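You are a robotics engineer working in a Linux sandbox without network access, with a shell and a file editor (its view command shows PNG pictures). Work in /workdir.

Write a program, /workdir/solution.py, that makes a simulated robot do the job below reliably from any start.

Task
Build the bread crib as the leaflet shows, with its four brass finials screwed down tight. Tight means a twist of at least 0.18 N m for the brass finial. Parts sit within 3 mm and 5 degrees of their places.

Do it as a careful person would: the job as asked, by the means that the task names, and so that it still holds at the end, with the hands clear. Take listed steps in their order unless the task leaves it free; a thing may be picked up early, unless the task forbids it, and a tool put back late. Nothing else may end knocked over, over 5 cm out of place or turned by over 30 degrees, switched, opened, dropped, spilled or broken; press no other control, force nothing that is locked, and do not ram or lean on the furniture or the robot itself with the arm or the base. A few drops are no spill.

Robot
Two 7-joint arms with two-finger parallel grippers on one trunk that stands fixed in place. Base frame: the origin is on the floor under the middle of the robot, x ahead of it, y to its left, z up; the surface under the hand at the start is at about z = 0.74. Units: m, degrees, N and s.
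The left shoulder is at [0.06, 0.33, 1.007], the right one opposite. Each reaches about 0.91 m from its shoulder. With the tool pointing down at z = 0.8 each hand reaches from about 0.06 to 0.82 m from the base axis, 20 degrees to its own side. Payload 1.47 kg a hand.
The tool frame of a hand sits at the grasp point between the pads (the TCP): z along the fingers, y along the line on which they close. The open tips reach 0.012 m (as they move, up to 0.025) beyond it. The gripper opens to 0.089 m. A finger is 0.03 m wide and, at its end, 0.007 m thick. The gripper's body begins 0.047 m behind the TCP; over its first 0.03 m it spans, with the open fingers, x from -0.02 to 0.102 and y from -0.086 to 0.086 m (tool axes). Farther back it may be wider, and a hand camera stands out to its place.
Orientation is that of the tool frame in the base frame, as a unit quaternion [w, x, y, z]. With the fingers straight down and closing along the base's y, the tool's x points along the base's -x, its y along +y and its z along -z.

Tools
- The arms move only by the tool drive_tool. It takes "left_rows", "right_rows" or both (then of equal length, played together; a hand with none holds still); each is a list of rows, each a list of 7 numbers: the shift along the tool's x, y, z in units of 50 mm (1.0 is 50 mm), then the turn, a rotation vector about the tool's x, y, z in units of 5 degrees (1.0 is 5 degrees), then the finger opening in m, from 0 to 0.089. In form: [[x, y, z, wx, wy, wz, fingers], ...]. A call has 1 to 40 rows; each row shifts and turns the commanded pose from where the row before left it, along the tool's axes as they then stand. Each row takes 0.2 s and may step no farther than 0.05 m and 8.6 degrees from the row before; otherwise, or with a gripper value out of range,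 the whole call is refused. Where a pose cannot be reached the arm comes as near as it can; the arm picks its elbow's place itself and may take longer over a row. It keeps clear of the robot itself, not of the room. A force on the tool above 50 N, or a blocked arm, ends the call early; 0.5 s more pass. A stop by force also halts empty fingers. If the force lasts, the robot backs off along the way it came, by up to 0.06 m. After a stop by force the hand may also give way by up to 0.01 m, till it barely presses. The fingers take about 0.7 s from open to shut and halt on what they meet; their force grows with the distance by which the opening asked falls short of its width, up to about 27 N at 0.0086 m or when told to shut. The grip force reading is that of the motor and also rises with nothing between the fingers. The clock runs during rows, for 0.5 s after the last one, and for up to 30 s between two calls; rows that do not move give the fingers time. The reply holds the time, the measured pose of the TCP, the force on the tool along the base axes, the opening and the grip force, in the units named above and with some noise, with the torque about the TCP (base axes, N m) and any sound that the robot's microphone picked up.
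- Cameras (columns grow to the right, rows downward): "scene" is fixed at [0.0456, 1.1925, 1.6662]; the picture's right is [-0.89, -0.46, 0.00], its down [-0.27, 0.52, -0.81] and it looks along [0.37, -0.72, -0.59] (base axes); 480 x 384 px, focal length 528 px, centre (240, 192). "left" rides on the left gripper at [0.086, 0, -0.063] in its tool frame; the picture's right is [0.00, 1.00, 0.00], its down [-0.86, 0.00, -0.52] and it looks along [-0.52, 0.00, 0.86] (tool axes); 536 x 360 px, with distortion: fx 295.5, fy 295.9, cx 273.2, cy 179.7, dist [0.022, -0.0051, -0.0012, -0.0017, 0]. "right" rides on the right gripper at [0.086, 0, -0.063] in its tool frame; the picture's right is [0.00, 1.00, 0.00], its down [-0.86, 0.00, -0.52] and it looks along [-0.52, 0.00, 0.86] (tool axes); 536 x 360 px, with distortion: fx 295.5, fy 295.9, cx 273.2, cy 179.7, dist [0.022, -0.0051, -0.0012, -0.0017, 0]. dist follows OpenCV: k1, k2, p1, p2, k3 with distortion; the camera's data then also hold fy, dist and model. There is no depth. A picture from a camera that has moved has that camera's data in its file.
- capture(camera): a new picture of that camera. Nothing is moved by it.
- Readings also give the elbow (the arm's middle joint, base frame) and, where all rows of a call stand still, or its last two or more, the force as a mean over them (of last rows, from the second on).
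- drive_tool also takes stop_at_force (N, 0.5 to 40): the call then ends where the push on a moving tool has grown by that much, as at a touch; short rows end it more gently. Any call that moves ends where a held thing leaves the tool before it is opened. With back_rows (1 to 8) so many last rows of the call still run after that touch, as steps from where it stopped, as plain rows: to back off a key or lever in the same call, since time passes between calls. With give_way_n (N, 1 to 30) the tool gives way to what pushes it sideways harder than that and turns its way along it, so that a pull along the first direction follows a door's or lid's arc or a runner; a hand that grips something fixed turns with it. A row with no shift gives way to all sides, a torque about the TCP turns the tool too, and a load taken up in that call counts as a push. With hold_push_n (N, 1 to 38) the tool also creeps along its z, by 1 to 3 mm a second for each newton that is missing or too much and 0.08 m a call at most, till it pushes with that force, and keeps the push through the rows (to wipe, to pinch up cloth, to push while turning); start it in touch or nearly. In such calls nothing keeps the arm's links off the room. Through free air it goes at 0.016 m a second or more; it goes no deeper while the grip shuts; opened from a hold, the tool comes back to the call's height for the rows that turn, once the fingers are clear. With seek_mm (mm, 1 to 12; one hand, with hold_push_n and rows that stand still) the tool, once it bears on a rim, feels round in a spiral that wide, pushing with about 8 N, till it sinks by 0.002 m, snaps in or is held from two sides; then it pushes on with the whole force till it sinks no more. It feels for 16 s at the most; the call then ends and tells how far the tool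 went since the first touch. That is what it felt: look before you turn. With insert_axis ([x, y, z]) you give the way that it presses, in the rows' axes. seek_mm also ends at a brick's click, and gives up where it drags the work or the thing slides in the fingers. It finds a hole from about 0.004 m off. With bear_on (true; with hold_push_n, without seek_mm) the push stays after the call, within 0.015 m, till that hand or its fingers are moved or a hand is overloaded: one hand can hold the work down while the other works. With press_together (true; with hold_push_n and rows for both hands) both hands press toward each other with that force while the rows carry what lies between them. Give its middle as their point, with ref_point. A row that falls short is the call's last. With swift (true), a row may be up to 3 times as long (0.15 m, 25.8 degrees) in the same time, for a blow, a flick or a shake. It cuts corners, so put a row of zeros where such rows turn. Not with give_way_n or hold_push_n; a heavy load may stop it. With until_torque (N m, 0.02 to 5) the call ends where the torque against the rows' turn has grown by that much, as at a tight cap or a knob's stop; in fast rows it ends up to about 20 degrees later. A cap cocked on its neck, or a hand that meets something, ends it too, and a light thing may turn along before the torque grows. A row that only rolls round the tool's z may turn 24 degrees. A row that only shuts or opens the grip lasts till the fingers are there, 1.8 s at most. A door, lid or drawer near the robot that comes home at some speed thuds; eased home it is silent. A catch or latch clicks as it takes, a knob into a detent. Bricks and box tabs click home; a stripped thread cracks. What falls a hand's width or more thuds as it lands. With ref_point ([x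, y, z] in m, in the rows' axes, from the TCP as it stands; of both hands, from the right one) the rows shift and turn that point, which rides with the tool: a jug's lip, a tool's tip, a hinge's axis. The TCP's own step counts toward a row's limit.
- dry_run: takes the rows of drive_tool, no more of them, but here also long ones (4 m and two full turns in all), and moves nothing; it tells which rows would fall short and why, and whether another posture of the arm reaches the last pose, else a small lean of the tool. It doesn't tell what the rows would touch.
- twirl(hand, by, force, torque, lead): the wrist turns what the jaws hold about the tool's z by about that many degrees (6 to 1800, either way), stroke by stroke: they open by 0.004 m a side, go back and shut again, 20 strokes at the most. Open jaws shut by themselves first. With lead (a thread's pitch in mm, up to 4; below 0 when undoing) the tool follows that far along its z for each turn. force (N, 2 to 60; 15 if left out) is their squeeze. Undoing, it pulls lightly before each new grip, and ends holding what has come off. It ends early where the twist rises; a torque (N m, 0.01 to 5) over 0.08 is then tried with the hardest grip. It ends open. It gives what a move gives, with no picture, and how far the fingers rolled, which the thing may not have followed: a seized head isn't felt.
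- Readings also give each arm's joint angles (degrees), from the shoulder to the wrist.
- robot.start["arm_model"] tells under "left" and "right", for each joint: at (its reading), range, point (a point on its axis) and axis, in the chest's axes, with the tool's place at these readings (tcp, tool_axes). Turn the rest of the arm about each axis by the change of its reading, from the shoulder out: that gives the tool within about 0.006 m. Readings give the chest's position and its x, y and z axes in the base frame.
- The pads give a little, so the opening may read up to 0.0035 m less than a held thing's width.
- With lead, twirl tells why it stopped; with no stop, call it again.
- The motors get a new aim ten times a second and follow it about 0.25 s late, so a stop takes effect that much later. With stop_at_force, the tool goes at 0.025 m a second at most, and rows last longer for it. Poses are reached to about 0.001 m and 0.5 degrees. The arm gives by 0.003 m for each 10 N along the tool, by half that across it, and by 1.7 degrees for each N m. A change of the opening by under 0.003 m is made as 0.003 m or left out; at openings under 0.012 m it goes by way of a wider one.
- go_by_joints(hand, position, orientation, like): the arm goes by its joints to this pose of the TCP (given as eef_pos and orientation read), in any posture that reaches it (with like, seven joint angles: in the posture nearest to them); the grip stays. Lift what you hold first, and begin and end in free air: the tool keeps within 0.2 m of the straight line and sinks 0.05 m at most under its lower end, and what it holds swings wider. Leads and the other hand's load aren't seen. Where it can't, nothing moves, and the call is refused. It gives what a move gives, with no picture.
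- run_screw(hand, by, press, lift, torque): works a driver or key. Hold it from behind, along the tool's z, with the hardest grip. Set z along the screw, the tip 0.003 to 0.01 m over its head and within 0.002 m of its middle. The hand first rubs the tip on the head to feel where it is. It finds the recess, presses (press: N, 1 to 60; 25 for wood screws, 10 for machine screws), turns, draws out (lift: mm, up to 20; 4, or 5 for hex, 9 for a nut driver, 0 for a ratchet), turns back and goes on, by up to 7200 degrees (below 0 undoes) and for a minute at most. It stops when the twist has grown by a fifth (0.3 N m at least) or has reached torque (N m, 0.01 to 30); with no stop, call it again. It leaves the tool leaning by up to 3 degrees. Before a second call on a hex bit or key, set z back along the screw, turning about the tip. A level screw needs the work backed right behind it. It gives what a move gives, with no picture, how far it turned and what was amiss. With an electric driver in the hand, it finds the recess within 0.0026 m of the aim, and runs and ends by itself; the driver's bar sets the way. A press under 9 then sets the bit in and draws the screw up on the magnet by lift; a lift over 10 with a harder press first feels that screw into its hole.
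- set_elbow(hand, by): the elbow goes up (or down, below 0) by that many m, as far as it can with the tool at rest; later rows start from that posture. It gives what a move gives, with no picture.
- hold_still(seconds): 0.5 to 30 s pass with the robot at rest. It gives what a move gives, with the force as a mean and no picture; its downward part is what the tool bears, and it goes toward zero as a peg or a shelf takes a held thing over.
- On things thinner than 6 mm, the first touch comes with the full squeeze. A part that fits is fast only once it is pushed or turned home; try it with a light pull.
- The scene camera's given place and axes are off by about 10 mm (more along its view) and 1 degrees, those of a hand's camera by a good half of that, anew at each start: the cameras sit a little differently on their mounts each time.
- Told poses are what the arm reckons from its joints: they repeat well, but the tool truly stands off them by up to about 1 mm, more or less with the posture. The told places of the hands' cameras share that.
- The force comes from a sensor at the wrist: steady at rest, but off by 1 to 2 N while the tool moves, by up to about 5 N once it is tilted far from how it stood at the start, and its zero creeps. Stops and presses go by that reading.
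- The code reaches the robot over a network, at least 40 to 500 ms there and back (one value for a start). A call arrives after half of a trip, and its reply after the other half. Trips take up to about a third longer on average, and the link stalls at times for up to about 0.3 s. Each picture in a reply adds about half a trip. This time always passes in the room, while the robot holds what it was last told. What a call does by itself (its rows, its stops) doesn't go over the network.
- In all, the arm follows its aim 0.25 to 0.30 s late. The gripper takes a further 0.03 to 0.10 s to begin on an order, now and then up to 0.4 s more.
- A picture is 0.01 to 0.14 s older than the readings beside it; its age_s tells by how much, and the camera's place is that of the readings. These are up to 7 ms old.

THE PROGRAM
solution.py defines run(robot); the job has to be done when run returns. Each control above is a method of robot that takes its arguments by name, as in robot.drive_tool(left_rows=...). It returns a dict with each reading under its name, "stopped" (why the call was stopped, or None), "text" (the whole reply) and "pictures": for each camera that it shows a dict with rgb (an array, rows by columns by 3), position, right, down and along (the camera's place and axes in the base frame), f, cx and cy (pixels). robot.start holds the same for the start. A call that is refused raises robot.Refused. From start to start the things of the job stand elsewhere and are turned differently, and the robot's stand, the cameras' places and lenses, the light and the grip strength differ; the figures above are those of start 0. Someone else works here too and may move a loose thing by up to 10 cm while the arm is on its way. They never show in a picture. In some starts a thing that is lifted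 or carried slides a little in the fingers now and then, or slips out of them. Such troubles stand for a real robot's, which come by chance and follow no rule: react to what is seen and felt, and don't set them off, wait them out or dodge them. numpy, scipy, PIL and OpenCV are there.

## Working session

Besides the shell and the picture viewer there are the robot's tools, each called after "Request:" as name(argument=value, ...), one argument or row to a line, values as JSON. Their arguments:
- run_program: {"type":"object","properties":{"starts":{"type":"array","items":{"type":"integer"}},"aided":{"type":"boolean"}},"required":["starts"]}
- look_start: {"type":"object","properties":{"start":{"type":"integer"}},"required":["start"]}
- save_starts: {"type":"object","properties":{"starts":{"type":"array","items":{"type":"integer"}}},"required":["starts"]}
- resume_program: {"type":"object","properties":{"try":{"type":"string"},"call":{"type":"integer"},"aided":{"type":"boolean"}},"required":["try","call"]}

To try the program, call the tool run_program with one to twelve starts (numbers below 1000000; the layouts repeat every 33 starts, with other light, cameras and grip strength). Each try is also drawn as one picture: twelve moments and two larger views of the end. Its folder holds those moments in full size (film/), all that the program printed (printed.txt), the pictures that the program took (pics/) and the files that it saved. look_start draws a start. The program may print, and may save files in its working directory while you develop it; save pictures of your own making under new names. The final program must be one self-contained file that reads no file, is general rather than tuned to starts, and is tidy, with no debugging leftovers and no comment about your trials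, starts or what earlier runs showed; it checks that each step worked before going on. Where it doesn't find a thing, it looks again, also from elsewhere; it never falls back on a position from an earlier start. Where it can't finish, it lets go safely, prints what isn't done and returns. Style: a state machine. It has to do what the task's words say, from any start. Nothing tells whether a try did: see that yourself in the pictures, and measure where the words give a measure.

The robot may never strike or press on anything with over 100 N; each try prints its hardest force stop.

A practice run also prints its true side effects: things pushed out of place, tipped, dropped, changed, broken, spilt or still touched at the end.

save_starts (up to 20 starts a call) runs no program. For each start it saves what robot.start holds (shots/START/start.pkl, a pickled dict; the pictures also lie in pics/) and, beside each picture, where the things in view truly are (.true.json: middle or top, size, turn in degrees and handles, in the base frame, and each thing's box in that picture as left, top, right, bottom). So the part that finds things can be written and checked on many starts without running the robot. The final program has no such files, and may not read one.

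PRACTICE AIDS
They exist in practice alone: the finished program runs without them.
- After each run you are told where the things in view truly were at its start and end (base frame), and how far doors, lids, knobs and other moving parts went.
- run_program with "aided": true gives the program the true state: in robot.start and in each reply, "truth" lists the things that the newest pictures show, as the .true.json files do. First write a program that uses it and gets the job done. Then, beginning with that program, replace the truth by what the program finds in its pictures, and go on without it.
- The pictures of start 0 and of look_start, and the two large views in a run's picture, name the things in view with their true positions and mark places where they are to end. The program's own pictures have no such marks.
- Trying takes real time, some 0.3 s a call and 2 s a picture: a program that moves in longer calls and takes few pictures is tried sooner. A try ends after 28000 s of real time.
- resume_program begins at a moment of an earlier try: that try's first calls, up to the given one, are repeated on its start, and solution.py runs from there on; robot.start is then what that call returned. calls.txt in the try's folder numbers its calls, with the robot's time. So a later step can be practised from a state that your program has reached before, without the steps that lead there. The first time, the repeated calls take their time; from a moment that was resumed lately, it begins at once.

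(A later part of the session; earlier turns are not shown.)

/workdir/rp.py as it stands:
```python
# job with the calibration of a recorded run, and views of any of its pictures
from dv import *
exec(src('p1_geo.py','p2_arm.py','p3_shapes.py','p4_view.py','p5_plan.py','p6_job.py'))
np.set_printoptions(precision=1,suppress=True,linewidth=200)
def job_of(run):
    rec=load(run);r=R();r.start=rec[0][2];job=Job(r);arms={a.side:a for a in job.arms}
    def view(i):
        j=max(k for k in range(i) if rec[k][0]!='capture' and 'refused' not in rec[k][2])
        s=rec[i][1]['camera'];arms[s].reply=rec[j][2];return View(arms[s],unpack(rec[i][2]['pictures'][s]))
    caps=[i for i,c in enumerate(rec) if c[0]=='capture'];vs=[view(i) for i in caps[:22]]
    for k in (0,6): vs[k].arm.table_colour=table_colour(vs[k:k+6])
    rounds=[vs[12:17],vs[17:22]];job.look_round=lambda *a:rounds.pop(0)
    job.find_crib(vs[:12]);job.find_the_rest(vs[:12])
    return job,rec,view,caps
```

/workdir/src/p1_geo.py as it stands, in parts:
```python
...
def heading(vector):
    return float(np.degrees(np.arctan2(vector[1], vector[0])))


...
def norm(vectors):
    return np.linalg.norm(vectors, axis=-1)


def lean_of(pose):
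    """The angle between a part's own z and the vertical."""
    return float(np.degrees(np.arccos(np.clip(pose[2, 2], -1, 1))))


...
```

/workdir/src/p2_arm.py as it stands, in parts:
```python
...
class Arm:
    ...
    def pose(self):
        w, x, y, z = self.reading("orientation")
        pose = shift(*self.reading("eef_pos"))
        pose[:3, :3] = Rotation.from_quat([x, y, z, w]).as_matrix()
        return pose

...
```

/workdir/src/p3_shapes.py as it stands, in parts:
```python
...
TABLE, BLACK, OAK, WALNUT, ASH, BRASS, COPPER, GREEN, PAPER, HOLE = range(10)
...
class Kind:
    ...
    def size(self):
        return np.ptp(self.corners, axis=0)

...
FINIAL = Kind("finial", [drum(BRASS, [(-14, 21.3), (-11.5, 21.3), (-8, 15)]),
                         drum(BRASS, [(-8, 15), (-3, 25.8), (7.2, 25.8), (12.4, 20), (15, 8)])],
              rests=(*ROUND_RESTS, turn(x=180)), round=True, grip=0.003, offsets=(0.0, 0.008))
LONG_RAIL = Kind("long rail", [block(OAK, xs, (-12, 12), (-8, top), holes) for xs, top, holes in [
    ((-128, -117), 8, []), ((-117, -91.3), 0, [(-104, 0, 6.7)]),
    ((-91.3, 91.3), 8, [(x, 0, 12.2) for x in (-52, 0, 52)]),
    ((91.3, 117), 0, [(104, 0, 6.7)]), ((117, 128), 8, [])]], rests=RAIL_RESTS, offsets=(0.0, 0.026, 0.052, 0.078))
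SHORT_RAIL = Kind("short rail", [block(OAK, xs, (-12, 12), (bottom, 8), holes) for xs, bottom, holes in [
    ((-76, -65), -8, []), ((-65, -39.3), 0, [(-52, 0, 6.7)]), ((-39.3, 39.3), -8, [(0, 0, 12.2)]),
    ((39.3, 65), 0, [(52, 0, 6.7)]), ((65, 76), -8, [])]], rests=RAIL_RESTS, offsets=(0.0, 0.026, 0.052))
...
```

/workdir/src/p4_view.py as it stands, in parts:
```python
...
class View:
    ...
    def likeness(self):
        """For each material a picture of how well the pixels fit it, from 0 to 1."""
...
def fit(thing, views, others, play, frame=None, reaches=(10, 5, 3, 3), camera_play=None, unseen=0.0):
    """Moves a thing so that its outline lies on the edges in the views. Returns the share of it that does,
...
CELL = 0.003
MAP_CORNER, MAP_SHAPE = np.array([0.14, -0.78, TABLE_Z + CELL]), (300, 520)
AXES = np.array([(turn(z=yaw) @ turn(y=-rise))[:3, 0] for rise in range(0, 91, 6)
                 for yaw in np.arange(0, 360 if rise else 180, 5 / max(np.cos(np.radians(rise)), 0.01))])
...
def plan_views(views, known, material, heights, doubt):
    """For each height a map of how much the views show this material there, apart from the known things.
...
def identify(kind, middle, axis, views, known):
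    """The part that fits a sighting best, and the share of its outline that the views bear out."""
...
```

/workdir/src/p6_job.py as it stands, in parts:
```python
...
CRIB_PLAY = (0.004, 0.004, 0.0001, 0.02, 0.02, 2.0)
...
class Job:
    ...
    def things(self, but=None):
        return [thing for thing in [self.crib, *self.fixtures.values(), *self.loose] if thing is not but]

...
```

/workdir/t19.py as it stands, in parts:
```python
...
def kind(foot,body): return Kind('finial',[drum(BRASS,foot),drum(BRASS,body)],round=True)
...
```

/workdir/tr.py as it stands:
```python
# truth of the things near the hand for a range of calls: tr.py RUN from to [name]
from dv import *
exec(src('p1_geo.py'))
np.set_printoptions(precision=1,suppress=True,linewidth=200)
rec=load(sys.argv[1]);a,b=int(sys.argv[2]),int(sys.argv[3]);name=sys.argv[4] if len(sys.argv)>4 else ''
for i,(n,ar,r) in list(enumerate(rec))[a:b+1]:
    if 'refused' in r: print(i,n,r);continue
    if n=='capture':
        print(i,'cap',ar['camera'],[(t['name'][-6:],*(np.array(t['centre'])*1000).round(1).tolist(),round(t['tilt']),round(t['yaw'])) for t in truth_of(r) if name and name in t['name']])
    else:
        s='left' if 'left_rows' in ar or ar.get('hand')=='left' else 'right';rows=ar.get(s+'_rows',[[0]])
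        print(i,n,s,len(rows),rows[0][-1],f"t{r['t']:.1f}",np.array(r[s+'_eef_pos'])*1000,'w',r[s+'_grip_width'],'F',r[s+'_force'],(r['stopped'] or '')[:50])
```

```bash
cd /workdir && grep "fit held spindle" runs/033_start92/log.txt | head -24 | cut -c1-100; awk -F'[][ ]' '$2>=305 && $2<=385' runs/033_start92/log.txt | grep -v "fit  base" | cut -c1-120 | head -70; cat t14.py
```

```text
[60 154]     fit held spindle 0.26 [-0.3  0.2 -0. ] [-0.  -0.3 -0. ]
[62 160]     fit held spindle 0.60 [-0.   0.1 -0.3] [-0.   0.1 -0. ]
[64 167]     fit held spindle 0.04 [ 0.  -0.1 -0.3] [-0. -0.  0.]
[73 193]     fit held spindle 0.26 [ 1.3 -0.1  0. ] [-0.1  0.   0. ]
[119 313]     fit held spindle 0.12 [-0.2  0.4 -0. ] [ 0.1 -0.  -0. ]
[121 318]     fit held spindle 0.61 [-0.  -0.1 -0.9] [-0.1  0.1  0. ]
[123 325]     fit held spindle 0.33 [-0. -0.  1.] [-0.   0.4 -0. ]
[132 351]     fit held spindle 0.03 [ 1.1  0.  -0. ] [-0.  -0.1 -0. ]
[134 358]     fit held spindle 0.67 [-0.   0.2 -1.9] [-0.   0.6  0. ]
[136 365]     fit held spindle 0.10 [-0.  -0.   0.5] [-0.   0.3  0. ]
[145 392]     fit held spindle 0.02 [ 0.   0.3 -0. ] [ 0.1 -0.  -0. ]
[147 397]     fit held spindle 0.34 [-0.   0.1 -0.2] [0.1 0.3 0. ]
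[149 404]     fit held spindle 0.06 [-0.   0.1 -0.4] [ 0.   0.2 -0. ]
[158 429]     fit held spindle 0.06 [-0.   0.2 -0. ] [ 0.  -0.1 -0. ]
[160 433]     fit held spindle 0.62 [ 0.   0.1 -0.5] [-0.1 -0.2 -0. ]
[162 440]     fit held spindle 0.07 [-0.  -0.3 -0.8] [-0.1  0.5  0. ]
[171 463]     fit held spindle 0.00 [-0.8 -0.1 -0. ] [ 0. -0.  0.]
[173 469]     fit held spindle 0.63 [-0.   0.2 -0.4] [-0.1  0.  -0. ]
[175 476]     fit held spindle 0.07 [ 0.   0.2 -0.8] [ 0.  -0.2 -0. ]
[184 499]     fit held spindle 0.60 [0.2 0.1 0. ] [-0.1 -0.1 -0. ]
[231 615]     fit held spindle 0.00 [ 0. -0.  0.] [0. 0. 0.]
[235 624]     fit held spindle 0.03 [-0.  -0.2 -1.9] [-0.1  0.   0. ]
[283 758]     fit held spindle 0.18 [-2.6  0.3 -0. ] [0.1 0.4 0. ]
[285 764]     fit held spindle 0.13 [-0.  -0.3 -2.9] [-0.1 -0.   0. ]
[305 868]     lower True h 8.9 e [ 0.  -0.5  0. ] [0.2 0.2 0.1] F [-0.2, -0.5, -0.2] J [14, -70]
[305 868] release left w 0.0120
[308 870]     fit  spindle 0.76 [ 0.6 -0.1  0. ] [0.  0.1 0.4]
[308 870]     -> left spindle cost 0.5 open 0.032 [615. 211. 860.] [-4.5 -0.1  0.1] None cpu 1
[310 876]     fit  spindle 0.80 [ 0.4  0.  -0. ] [ 0.1 -0.   0.4]
[311 881]     lower False h 0.2 e [ 0.1 -0.2  0.2] [ 0.2  0.3 -0.1] F [0.3, -0.5, -0.2] J [-1, -4]
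[313 882]     fit held spindle 0.03 [0.2 0.2 0. ] [-0.  0. -0.]
[313 882] carry left w 0.0120
[314 888]     -> left spindle cost 0.3 open 0.032 [646. -52. 860.] [93. -0.  0.] crib cpu 0
[315 888]     fit held spindle 0.63 [-0.  -0.  -1.3] [-0.1  0.3 -0. ]
[316 895]     lower False h 29.4 e [-0.8 -0.2  0.4] [-0.1 -0.1 -0.1] F [-0.3, -0.4, -0.4] J [-5, 91]
[317 895]     fit held spindle 0.16 [-0.   0.1  1. ] [0.  0.3 0. ]
[318 901]     lower True h -0.3 e [-0.2 -1.   0. ] [ 0.1  0.  -0.2] F [0.3, -0.5, 0.2] J [-5, 91]
[318 901] release left w 0.0120
[321 904]     fit  spindle 0.91 [-0.1 -0.6  0. ] [ 0.   0.  -0.9]
[321 904]     -> right post cost 0.5 open 0.045 [ 436. -105.  826.] [3.5 0.  0. ] None cpu 3
[325 922]     fit  post 0.92 [-0.7  0.6  0. ] [ 0. -0. -1.]
[326 928]     lower False h -0.2 e [ 0.7 -0.1 -0.2] [-0.2 -0.1  0. ] F [-0.8, 0.0, 0.7] J [21, 1]
[328 929]     fit held post 0.62 [ 0.7 -0.4  0. ] [-0.1  0.2 -0. ]
[328 929] carry right w 0.0255
[329 934]     -> right post cost 0.3 open 0.045 [ 647. -105.  850.] [-61.    0.1  -0.2] crib cpu 0
[330 934]     fit held post 0.65 [-0.  -0.2  0.4] [ 0.1  0.4 -0. ]
[331 937]     lower False h 121.2 e [0.  0.4 0.2] [0.1 0.  0. ] F [-0.9, 0.1, 0.3] J [12, 64]
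[332 937]     fit held post 0.65 [-0.  -0.1 -0.1] [ 0.  -0.1 -0. ]
[334 948]     lower True h 0.1 e [0.1 0.7 0. ] [ 0.2  0.1 -0. ] F [-1.1, 0.1, 1.1] J [12, 66]
[334 948] release right w 0.0255
[337 951]     fit  post 0.83 [-0.1  0.2  0. ] [-0.  -0.  -0.3]
[337 951]     -> left post cost 0.5 open 0.045 [457.  91. 826.] [2.1 0.  0. ] None cpu 2
[340 965]     fit  post 0.94 [0.5 0.2 0. ] [-0.  -0.  -0.1]
[341 971]     lower False h 0.2 e [ 0.5 -1.   0.2] [0.1 0.  0.1] F [-0.2, -0.6, 0.0] J [11, 5]
[343 972]     fit held post 0.63 [0.3 0.1 0. ] [-0.   0.3  0. ]
[343 972] carry left w 0.0260
[344 977]     -> left post cost 0.4 open 0.045 [647. 106. 850.] [61.  -0.3 -0.1] crib cpu 0
[345 977]     fit held post 0.68 [ 0.  -0.1  1. ] [-0.2  0.1 -0. ]
[346 980]     lower False h 121.0 e [ 0.2 -0.5  0. ] [-0.2 -0.2 -0.1] F [-0.2, -0.5, -0.1] J [2, 61]
[347 980]     fit held post 0.67 [-0.   0.1  0.2] [-0.1  0.1  0. ]
[348 990]     lower True h 1.2 e [ 0.5 -0.5  0. ] [ 0.1 -0.1 -0. ] F [0.9, 2.3, 0.6] J [2, 61]
[348 990] release left w 0.0260
[351 992]     fit  post 0.80 [0.8 0.4 0. ] [-0.   0.  -1.3]
[351 992]     -> right post cost 0.5 open 0.045 [ 588. -290.  826.] [-2.3  0.1  0. ] None cpu 1
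[354 1004]     fit  post 0.97 [-0.1  1.   0. ] [ 0.  -0.1 -0.7]
[355 1011]     lower False h -0.8 e [ 0.7 -0.3 -0.8] [-0.2 -0.5 -0.2] F [-1.0, 0.2, 0.6] J [7, 6]
[357 1012]     fit held post 0.61 [ 0.3 -0.3  0. ] [-0.1 -0.2 -0. ]
[357 1012] carry right w 0.0260
[359 1020]     -> right post cost 0.4 open 0.045 [542. 105. 849.] [87.9  0.2  0. ] crib cpu 0
[360 1020]     fit held post 0.58 [-0.  -0.5 -0.3] [-0.1  0.6 -0. ]
[361 1022]     lower False h 120.7 e [ 0.   0.6 -0.3] [-0.2  0.1  0. ] F [-0.9, 0.3, 0.5] J [19, -82]
[362 1022]     fit held post 0.65 [0.  0.  0.3] [ 0.1 -0.2 -0. ]
[363 1030]     lower True h 11.7 e [ 0.8 -0.4  0. ] [-0.3 -0.2 -0.1] F [-0.5, -0.6, 1.9] J [18, -80]
[364 1048]     drive_tool None [] {}
[365 1049]     lower True h 10.1 e [-0.1  0.   0. ] [ 0.1 -0.1  0.8] F [-1.0, -0.7, 2.0] J [19, -81]
[365 1049] retry right w 0.0260
[365 1049] carry right w 0.0260
[366 1052]     -> right post cost 0.4 open 0.045 [537. 106. 849.] [87.7 -0.2  0. ] crib cpu 0
[367 1052]     fit held post 0.61 [ 1.1 -0.1  1.5] [ 0.2  1.6 -0. ]
[368 1054]     lower False h 120.5 e [ 0.8 -0.  -0.5] [-0.3 -0.2  0. ] F [-1.1, 0.4, 0.6] J [19, -79]
[369 1054]     fit held post 0.58 [-0.2 -0.3  0.2] [-0.1  0.1 -0. ]
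[370 1062]     lower True h 11.9 e [ 0.8 -0.9  0. ] [-0.4 -0.1 -0.1] F [-1.5, -2.8, 2.1] J [18, -77]
[371 1080]     drive_tool None [] {}
[372 1082]     lower True h 10.6 e [0.1 0.1 0. ] [-0.1 -0.5  0.7] F [-0.1, -0.2, 2.1] J [19, -77]
[372 1082] retry right w 0.0260
[372 1082] carry right w 0.0260
[373 1084]     -> right post cost 0.5 open 0.045 [535. 108. 847.] [85.5 -1.8 -0.2] crib cpu 0
[374 1084]     fit held post 0.63 [ 0.  -0.1  0.3] [ 0.   0.8 -0. ]
[375 1087]     lower False h 121.5 e [-0.3  0.4  0.5] [ 0.1 -0.2  0.3] F [-0.9, 0.1, 0.5] J [20, -75]
[376 1087]     fit held post 0.60 [0.2 0.1 1.1] [-0.   0.4 -0. ]
[377 1095]     lower True h 12.3 e [ 0.6 -1.   0. ] [-0.1 -0.1 -0.3] F [-0.4, -2.8, 2.1] J [18, -72]
[378 1112]     drive_tool None [] {}
[379 1114]     lower True h 11.1 e [-0.4  0.6  0. ] [ 0.2 -0.1 -1. ] F [-0.6, -0.1, 2.1] J [19, -71]
[379 1114] retry right w 0.0260
from rp import *
import sys
job,rec,view,caps=job_of(sys.argv[1])
a,b=int(sys.argv[2]),int(sys.argv[3])
ims=[np.clip(view(i).rgb[:,:,::-1],0,255).astype(np.uint8) for i in caps if a<=i<=b]
print(len(ims),job.crib.pose[:3,3],heading(job.crib.pose[:3,0]))
while len(ims)%3: ims.append(ims[0]*0)
cv2.imwrite('view/a.png',np.vstack([np.hstack(ims[i:i+3]) for i in range(0,len(ims),3)]))
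```

```bash
cd /workdir && python tr.py 033_start92 227 310 spindle | grep cap | sed -e "s/'pindle', //g" | cut -c1-330 | sed -n '1,3p;20,40p'
```

```text
228 cap left [(647.0, 0.0, 804.0, 0, -159), (647.0, 52.0, 804.0, 0, -30), (595.0, -104.0, 804.0, 0, -120), (595.0, 104.0, 804.0, 0, -51), (583.0, 113.0, 823.0, 0, -99), (543.0, -52.0, 804.0, 0, 160), (543.0, 0.0, 804.0, 0, 161), (616.0, 211.0, 804.0, 0, -90)]
231 cap left [(647.0, 0.0, 804.0, 0, -159), (647.0, 52.0, 804.0, 0, -30), (595.0, -104.0, 804.0, 0, -120), (595.0, 104.0, 804.0, 0, -51), (583.0, 113.0, 823.0, 0, -99), (543.0, -52.0, 804.0, 0, 160), (543.0, 0.0, 804.0, 0, 161), (616.0, 211.0, 804.0, 0, -90)]
235 cap left [(647.0, 0.0, 804.0, 0, -159), (647.0, 52.0, 804.0, 0, -30), (595.0, -104.0, 804.0, 0, -120), (605.0, -44.0, 950.0, 0, -139), (613.0, -31.0, 969.0, 0, 172), (543.0, -52.0, 804.0, 0, 160), (543.0, 0.0, 804.0, 0, 161), (616.0, 211.0, 804.0, 0, -90)]
278 cap left [(647.0, 0.0, 804.0, 0, -159), (647.0, 52.0, 804.0, 0, -30), (595.0, -104.0, 804.0, 0, -120), (473.0, 255.0, 799.0, 0, -29), (460.0, 260.0, 799.0, 0, -77), (543.0, -52.0, 804.0, 0, 160), (543.0, 0.0, 804.0, 0, 161), (616.0, 211.0, 804.0, 0, -90)]
280 cap left [(647.0, 0.0, 804.0, 0, -159), (647.0, 52.0, 804.0, 0, -30), (595.0, -104.0, 804.0, 0, -120), (473.0, 255.0, 799.0, 0, -29), (460.0, 260.0, 799.0, 0, -77), (543.0, -52.0, 804.0, 0, 160), (543.0, 0.0, 804.0, 0, 161), (616.0, 211.0, 804.0, 0, -90)]
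283 cap left [(647.0, 0.0, 804.0, 0, -159), (647.0, 52.0, 804.0, 0, -30), (595.0, -104.0, 804.0, 0, -120), (472.0, 253.0, 799.0, 1, -29), (460.0, 260.0, 799.0, 1, -77), (543.0, -52.0, 804.0, 0, 160), (543.0, 0.0, 804.0, 0, 161), (616.0, 211.0, 804.0, 0, -90)]
285 cap left [(647.0, 0.0, 804.0, 0, -159), (647.0, 52.0, 804.0, 0, -30), (595.0, -104.0, 804.0, 0, -120), (620.0, -21.0, 970.0, 1, 61), (613.0, -33.0, 971.0, 0, 13), (543.0, -52.0, 804.0, 0, 160), (543.0, 0.0, 804.0, 0, 161), (616.0, 211.0, 804.0, 0, -90)]
287 cap left [(647.0, 0.0, 804.0, 0, -159), (647.0, 52.0, 804.0, 0, -30), (595.0, -104.0, 804.0, 0, -120), (652.0, -42.0, 836.0, 1, 61), (645.0, -54.0, 836.0, 0, 13), (543.0, -52.0, 804.0, 0, 160), (543.0, 0.0, 804.0, 0, 161), (616.0, 211.0, 804.0, 0, -90)]
293 cap left [(647.0, 0.0, 804.0, 0, -159), (647.0, 52.0, 804.0, 0, -30), (595.0, -104.0, 804.0, 0, -120), (537.0, 38.0, 975.0, 0, -106), (544.0, 50.0, 972.0, 2, -164), (543.0, -52.0, 804.0, 0, 160), (543.0, 0.0, 804.0, 0, 161), (616.0, 211.0, 804.0, 0, -90)]
295 cap left [(647.0, 0.0, 804.0, 0, -159), (647.0, 52.0, 804.0, 0, -30), (595.0, -104.0, 804.0, 0, -120), (539.0, 47.0, 839.0, 4, -107), (546.0, 59.0, 836.0, 2, -165), (543.0, -52.0, 804.0, 0, 160), (543.0, 0.0, 804.0, 0, 161), (616.0, 211.0, 804.0, 0, -90)]
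300 cap left [(647.0, 0.0, 804.0, 0, -159), (647.0, 52.0, 804.0, 0, -30), (595.0, -104.0, 804.0, 0, -120), (544.0, 48.0, 976.0, 3, -96), (549.0, 63.0, 978.0, 1, -150), (543.0, -52.0, 804.0, 0, 160), (543.0, 0.0, 804.0, 0, 161), (616.0, 211.0, 804.0, 0, -90)]
302 cap left [(647.0, 0.0, 804.0, 0, -159), (647.0, 52.0, 804.0, 0, -30), (595.0, -104.0, 804.0, 0, -120), (541.0, 47.0, 837.0, 3, -96), (546.0, 61.0, 839.0, 1, -150), (543.0, -52.0, 804.0, 0, 160), (543.0, 0.0, 804.0, 0, 161), (616.0, 211.0, 804.0, 0, -90)]
308 cap left [(647.0, 0.0, 804.0, 0, -159), (647.0, 52.0, 804.0, 0, -30), (595.0, -104.0, 804.0, 0, -120), (544.0, 52.0, 804.0, 1, -90), (554.0, 133.0, 766.0, 112, -23), (543.0, -52.0, 804.0, 0, 160), (543.0, 0.0, 804.0, 0, 161), (616.0, 211.0, 804.0, 0, -90)]
310 cap left [(647.0, 0.0, 804.0, 0, -159), (647.0, 52.0, 804.0, 0, -30), (595.0, -104.0, 804.0, 0, -120), (543.0, 52.0, 804.0, 0, -90), (554.0, 133.0, 766.0, 112, -23), (543.0, -52.0, 804.0, 0, 160), (543.0, 0.0, 804.0, 0, 161), (616.0, 211.0, 804.0, 0, -90)]
```

```bash
cd /workdir && show(){ awk -F'[][ ]' -v a=$2 -v b=$3 '$2>=a && $2<=b' runs/$1/log.txt | sed -e 's/  */ /g' | cut -c1-130; }; echo 101; show 033_start101 389 416; echo 105; show 033_start105 257 268; show 033_start105 401 402; show 033_start105 480 524 | grep -v identify | tail -42
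```

```text
101
[389 1181] lower True h 0.3 e [0.8 0.1 0. ] [ 0.1 -0. -0.1] F [-2.0, -0.6, -0.1] J [16, 4]
[389 1181] -> right short rail cost 3.4 open 0.044 [770. -97. 770.] [69.9 16.7 12.6] None cpu 1
[392 1196] fit short rail 0.95 [-0.4 -0.2 -0. ] [0. 0. 0.1]
[393 1205] lower True h 0.0 e [ 0. -0.5 0. ] [0.2 0.2 0.1] F [-0.8, -0.2, 1.1] J [-5, -89]
[395 1207] fit held short rail 0.09 [-0. -0.2 0.9] [-0. -0.2 0.3]
[395 1207] carry right w 0.0240
[396 1215] -> right short rail cost 1.9 open 0.044 [512. 253. 877.] [-55.9 -16.8 11.3] crib cpu 0
[397 1215] fit held short rail 0.09 [0. 0.3 0.4] [0. 0. 0.]
[397 1215] fit base 0.78 [-0.1 -1.4 0. ] [ 0. -0. -0.1]
[398 1218] lower False h 28.0 e [ 0.6 -0.2 -1. ] [-0. 0. -0.2] F [-0.5, -0.3, -0.2] J [-26, 58]
[399 1218] fit held short rail 0.09 [-0. -0.1 0.2] [-0. -0. 0.1]
[399 1218] fit base 0.80 [-0. 0.2 0. ] [ 0. -0. 0.]
[400 1222] lower True h 23.5 e [0. 0.3 0. ] [ 0.2 -0.4 0. ] F [-0.6, 0.0, -0.3] J [-26, 59]
[401 1240] drive_tool None [] {}
[402 1242] lower True h 7.5 e [-1.2 0.7 0. ] [-0.3 0.1 0.6] F [-0.4, 0.0, 0.9] J [-24, 59]
[402 1242] retry right w 0.0240
[402 1242] carry right w 0.0240
[403 1244] -> right short rail cost 1.9 open 0.044 [511. 252. 877.] [-56. -16.8 11.2] crib cpu 0
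[404 1244] fit held short rail 0.17 [0.2 0.2 0.5] [ 0. 1.4 -0.4]
[404 1244] fit base 0.84 [ 3.4 -0.1 -0. ] [ 0. -0. 0.7]
[405 1248] lower False h 27.8 e [-0.6 -0.8 -1.2] [-0.2 0.3 -0.1] F [-0.5, -0.2, -0.3] J [-23, 57]
[406 1248] fit held short rail 0.25 [-0.1 -0.3 0.6] [-0. 0.3 -0. ]
[406 1248] fit base 0.82 [0.1 0. 0. ] [ 0. -0. -0.2]
[407 1253] lower True h 8.8 e [-0.7 0.6 0. ] [-0.1 -0.4 0.1] F [-0.5, -0.4, 1.0] J [-23, 58]
[408 1263] drive_tool stopped in row 3 (right hand): it sank and bears again, or is held from two sides; the commanded pose is now
[409 1265] lower True h 8.2 e [0.1 1.7 0. ] [ 0.1 -0.1 0.2] F [-0.9, 1.8, 0.4] J [-22, 58]
[409 1265] retry right w 0.0240
[409 1265] carry right w 0.0240
[410 1267] -> right short rail cost 1.7 open 0.044 [512. 249. 876.] [-54.9 -15.2 10.6] crib cpu 0
[411 1267] fit held short rail 0.17 [0.2 0.2 0.5] [-0. 0.4 0.1]
[411 1267] fit base 0.76 [1.4 2.4 0. ] [ 0. -0. -0.3]
[412 1270] lower False h 28.4 e [ 1. 0.1 -0.6] [-0.3 -0.1 0.3] F [-0.4, -0.3, -0.5] J [-21, 58]
[413 1270] fit held short rail 0.17 [-0. -0.2 -0.1] [-0. 0.3 0. ]
[413 1270] fit base 0.79 [-0. 0.1 0. ] [ 0. -0. -0.]
[414 1276] lower True h 10.0 e [-0.1 0.5 0. ] [ 0.2 -0.1 0.4] F [-2.5, 0.7, 0.3] J [-21, 58]
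[415 1293] drive_tool None [] {}
[416 1295] lower True h 7.9 e [-0.3 -0.5 0. ] [-0.4 0.4 -0.9] F [-0.4, -0.5, 0.6] J [-20, 59]
[416 1295] retry right w 0.0240
[416 1295] !! retry Setback('the short rail does not go into its seat')
[416 1295] recover right w 0.0240
105
[257 777] fit spindle 1.00 [ 0.6 1.9 -0. ] [-0. -0. -0.2]
[257 777] -> right spindle cost 3.6 open 0.032 [271. 142. 771.] [-66.1 -27.5 12.2] None cpu 18
[262 812] fit spindle 1.00 [ 0.9 -0. 0. ] [ 0. -0. -0.]
[263 821] lower False h -1.5 e [-0.8 0.6 -1.5] [ 0.1 -0.1 0.1] F [-1.6, -0.2, 1.2] J [45, 129]
[265 822] fit held spindle 0.91 [-0.5 -0.1 -0. ] [-0. -0.4 -0. ]
[265 822] carry right w 0.0120
[267 833] -> right spindle cost 5.3 open 0.021 [522. 64. 854.] [109.6 -56.3 19.9] crib cpu 0
[268 833] fit held spindle 0.26 [ 0. 0.1 -1.1] [ 0.1 -0. 0. ]
[268 833] fit base 0.37 [ 0.5 -0.6 -0. ] [0. 0. 0.3]
[268 833] !! align Setback('the base is not where it was')
[268 833] recover right w 0.0120
[401 1245] lower False h 0.4 e [0.6 0.1 8.4] [-0.3 -0.3 -0.2] F [-5.2, 2.7, 12.0] J [7, 2]
[401 1245] -> right long rail cost 10.0 open 0.033 [518. 161. 772.] [-43.8 -22.4 5.8] None cpu 24
[483 1537] lower False h -0.9 e [-0.4 -0.1 -0.9] [ 0.1 -0.3 0.3] F [-1.1, -0.8, 0.2] J [-1, 19]
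[485 1539] fit held short rail 0.35 [-1. -0.3 -0. ] [ 0. 0. -0.]
[485 1539] carry right w 0.0240
[486 1545] -> right short rail cost 24.4 open 0.044 [420. 25. 766.] [45.5 -0. -0. ] SPARE cpu 0
[487 1545] fit held short rail 0.36 [ 0.1 0.2 -0.1] [ 0. 0.1 -0. ]
[488 1554] lower False h 8.9 e [ 0.9 -0.3 -1.1] [ 0.1 -0.3 0.1] F [-0.7, -0.3, -0.3] J [18, -36]
[489 1554] fit held short rail 0.37 [ 0.1 -0.1 0.3] [ 0. 0.2 -0. ]
[490 1558] lower True h 0.7 e [ 2. -0.7 0. ] [ 0.2 -0.3 0.1] F [-1.2, -0.3, 0.9] J [18, -36]
[490 1558] release right w 0.0240
[493 1562] fit short rail 0.78 [ 1.5 -1.9 0. ] [ 0. -0. 0.2]
[493 1562] -> right short rail cost 7.4 open 0.044 [ 712. -148. 771.] [72. 13. -8.5] None cpu 28
[495 1594] fit short rail 1.00 [-0. -0. 0.] [ 0. 0. -0.]
[497 1605] lower False h -0.6 e [1.4 0.3 3.4] [ 0.2 -0.2 -0.2] F [-1.2, -0.5, 2.8] J [14, -75]
[499 1607] fit held short rail 0.74 [-0.2 0.1 2.1] [-0. 0.7 0. ]
[499 1607] carry right w 0.0240
[500 1614] -> right short rail cost 2.9 open 0.044 [362. 242. 769.] [-17.3 -2.8 8.9] SPARE cpu 0
[501 1614] fit held short rail 0.63 [ 0.1 -0. -0.3] [-0. -0.3 -0. ]
[502 1622] lower False h 11.3 e [0.7 0.5 1.3] [-0.2 -0. -0. ] F [-1.2, -0.1, -0.2] J [9, 27]
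[503 1622] fit held short rail 0.82 [-0.1 -0.1 0.2] [-0. 0.3 0. ]
[504 1627] lower True h -0.1 e [2.1 2.1 0. ] [ 0.3 -0.1 0. ] F [-1.1, -0.2, 0.5] J [9, 27]
[504 1627] release right w 0.0240
[507 1631] fit short rail 0.97 [1.8 2. 0. ] [ 0. -0. -0.1]
[507 1631] -> right short rail cost 0.5 open 0.044 [402. 282. 767.] [-15.9 -0. 0. ] None cpu 2
[509 1636] fit short rail 1.00 [ 0.4 -0.2 0. ] [ 0. -0. -0.]
[510 1645] lower False h -0.6 e [ 0.1 0.5 -0.6] [-0.2 -0.2 0. ] F [-1.2, -1.0, 0.3] J [10, 20]
[512 1647] fit held short rail 0.94 [0. 0.2 0.1] [-0. 0.1 -0. ]
[512 1647] carry right w 0.0240
[513 1652] -> right short rail cost 0.4 open 0.044 [597. 104. 874.] [-38.9 0. -0.2] crib cpu 0
[514 1652] fit held short rail 0.62 [-0.1 -0.6 -2.6] [0. 0.1 0.1]
[514 1652] fit base 0.86 [ 0.1 -0.3 0. ] [-0. 0. -0.2]
[515 1656] lower False h 28.9 e [ 0. 0.1 -0.1] [ 0.1 -0.2 -0.1] F [-1.0, -0.4, 0.1] J [1, 40]
[516 1656] fit held short rail 0.72 [-0.1 0.3 -0.3] [ 0. -0. 0.]
[516 1656] fit base 0.88 [-0.1 0.1 0. ] [0. 0. 0.]
[517 1663] lower True h 0.3 e [0.2 0. 0. ] [-0. -0.3 -0.1] F [-1.4, -0.6, 0.7] J [1, 40]
[517 1663] release right w 0.0240
[520 1666] fit base 0.78 [-0.2 0.1 0. ] [-0. 0. 0.1]
[520 1666] press right w 0.0441
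[524 1687] lower False h 0.0 e [0.2 0.2 8. ] [-0.1 0. -0. ] F [-4.7, 1.7, 11.5] J [7, 2]
[524 1687] make_room left w 0.0000
[524 1687] shove left w 0.0000
[524 1687] !! shove Setback('there is no way to bring a short rail to its place')
[524 1687] recover left w 0.0000
```

```bash
cd /workdir && python t14.py 033_start113 355 367
```

```text
5 [0.6 0.2 0.8] -18.758880950345713
```

View /workdir/view/a.png

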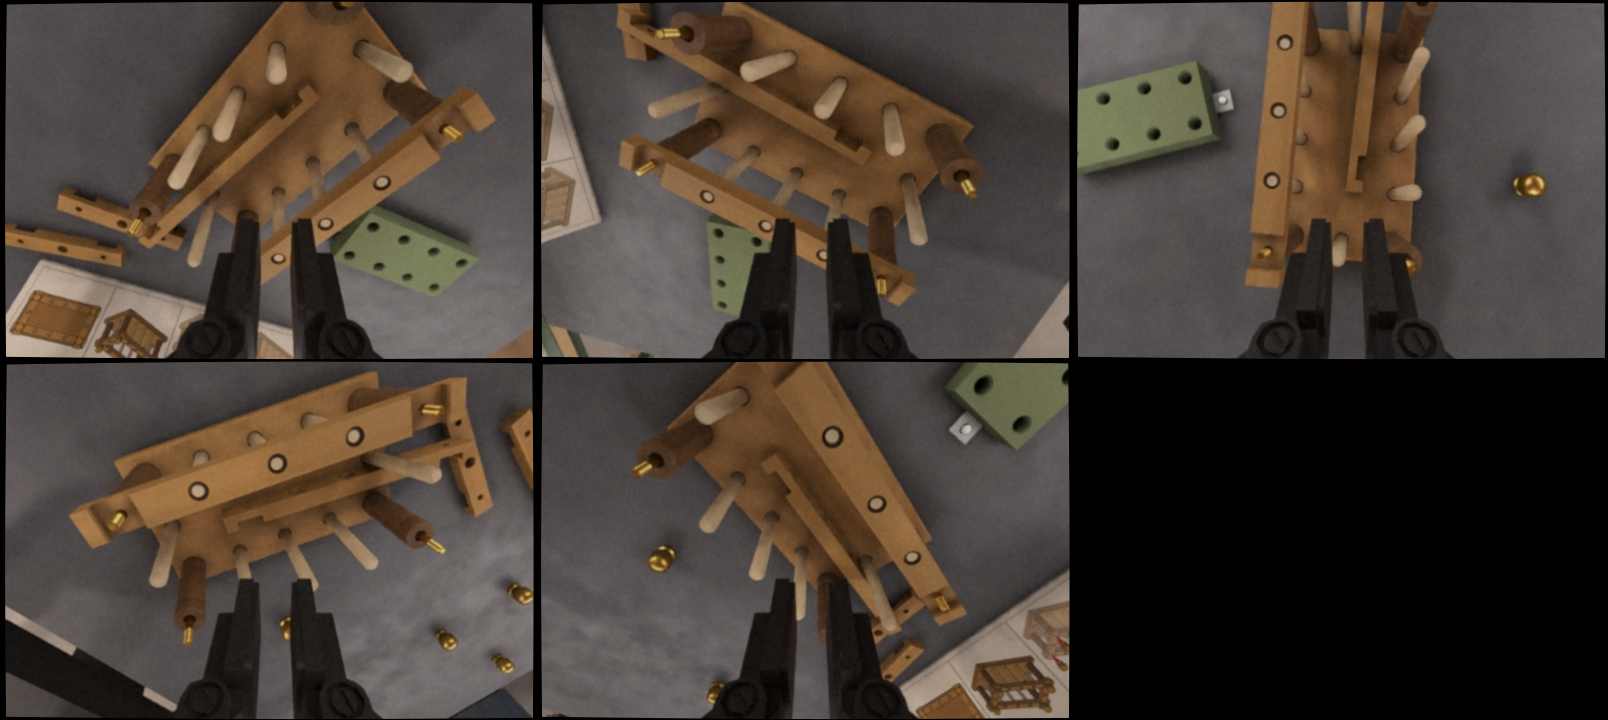

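```bash
cd /workdir && cat > t29.py <<'EOF'
from rp import *
import time,pickle
def ridge(v,sig=9,gain=0.06):
    green=np.log(cv2.GaussianBlur(v.rgb,(0,0),0.7)/v.arm.table_colour+0.03)[...,1].astype(np.float32)
    oak=v.likeness[OAK].astype(np.float32)
    around=cv2.GaussianBlur(oak*green,(0,0),sig)/(cv2.GaussianBlur(oak,(0,0),sig)+1e-6)
    return oak*np.clip((green-around)/gain,-1,1)
def sight(kind,views,known):
    heights=MAP_CORNER[2]+CELL*np.arange(52)
    evidence=gaussian_filter(plan_views(views,known,HOLE,heights,doubt=1.0),kind.width/5/CELL).transpose(1,2,0)
    cells=np.argwhere(evidence>max(0.15,0.4*evidence.max()));cells=cells[::len(cells)//5000+1]
    line=np.linspace(-0.45,0.45,11)[:,None]*kind.size[kind.long_axis]/CELL
    scores=np.array([map_coordinates(evidence,(cells[:,None]+line*axis).T,order=0).mean(axis=0) for axis in AXES])
    while scores.max(initial=0)>0.05:
        axis,cell=np.unravel_index(scores.argmax(),scores.shape);print('   score',scores.max())
        yield MAP_CORNER+CELL*cells[cell],AXES[axis]
        scores[:,CELL*norm(cells-cells[cell])<0.06]=0
ims=[]
for run,lasts,k in (('032_start78',(288,314,378),13),('033_start113',(342,367,442),12)):
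    job,rec,view,caps=job_of(run)
    for s in job.seats[:12]+[job.seats[k]]: s.filled=True
    job.loose=[p for p in job.loose if p.kind in (SHORT_RAIL,FINIAL)]
    for last in lasts:
        vs=[view(i) for i in [c for c in caps if c<=last][-5:]]
        print(run,last,fit(job.crib,vs,[],CRIB_PLAY))
        for v in vs: v.likeness[HOLE]=ridge(v)
        if last==lasts[1]: ims+=[np.uint8(127+127*v.likeness[HOLE]) for v in vs[:3]]
        for m,a in itertools.islice(sight(LONG_RAIL,vs,job.things()),2):
            p,sh=identify(LONG_RAIL,m,a,vs,job.things())
            print('  ',m*1000,heading(a),a[2],'->',p.pose[:3,3]*1000,round(lean_of(p.pose)),round(heading(p.pose[:3,0])),sh)
cv2.imwrite('view/a.png',np.vstack([np.hstack(ims[:3]),np.hstack(ims[3:])]))
EOF
python t29.py
```

```text
032_start78 288 0.7526671399618319
   score 0.48888704
   [506. -15. 782.] -33.20980914185713 0.10452846326765347 -> [507.1 -16.4 777. ] 72 -33 0.14673787147065462
   score 0.4090637
   [449.  24. 761.] -32.85100964319065 0.20791169081775934 -> [444.7  26.1 766.7] 29 -34 0.3061326332454542
032_start78 314 0.7431220009508605
   score 0.46409276
   [515.  57. 743.] 160.0 0.0 -> [515.3  57.4 743.1] 90 161 -0.18576257647790634
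   score 0.43543637
   [509. -18. 767.] 145.7987005367099 0.10452846326765347 -> [509.2 -10.4 766.7] 88 146 0.24270276954657938
032_start78 378 0.7351128321580134
   score 0.47301328
   [497.  63. 743.] 160.0 0.0 -> [500.2  60.1 741.6] 175 161 0.16813735150348852
   score 0.43654105
   [509. -15. 767.] 145.7987005367099 0.10452846326765347 -> [511.2  -9.7 763.7] 90 146 0.2216266597879718
033_start113 342 0.41986307393115063
   score 0.44061604
   [476. 336. 815.] -63.343685400050504 0.5877852522924731 -> [469.6 333.3 815.6] 35 -61 0.16912889443448142
   score 0.3934994
   [632. 162. 770.] -17.5159007202152 0.20791169081775934 -> [633.4 163.1 778. ] 90 -21 0.35879506421983126
033_start113 367 0.4408080646258545
   score 0.47628844
   [572. 186. 785.] 160.0 0.0 -> [575.4 191.7 778.5] 48 159 0.10494896920372307
   score 0.4380465
   [638. 159. 779.] 155.85378333234507 0.10452846326765347 -> [621.  167.9 778. ] 90 160 0.8372690386216536
033_start113 442 0.44323624482091223
   score 0.4784421
   [593. 180. 785.] 160.0 0.0 -> [594.1 173.8 779.5] 51 161 0.2646417050015378
   score 0.43573922
   [650. 156. 782.] 160.0 0.0 -> [655.2 155.1 778. ] 90 159 0.3306682905933778
```

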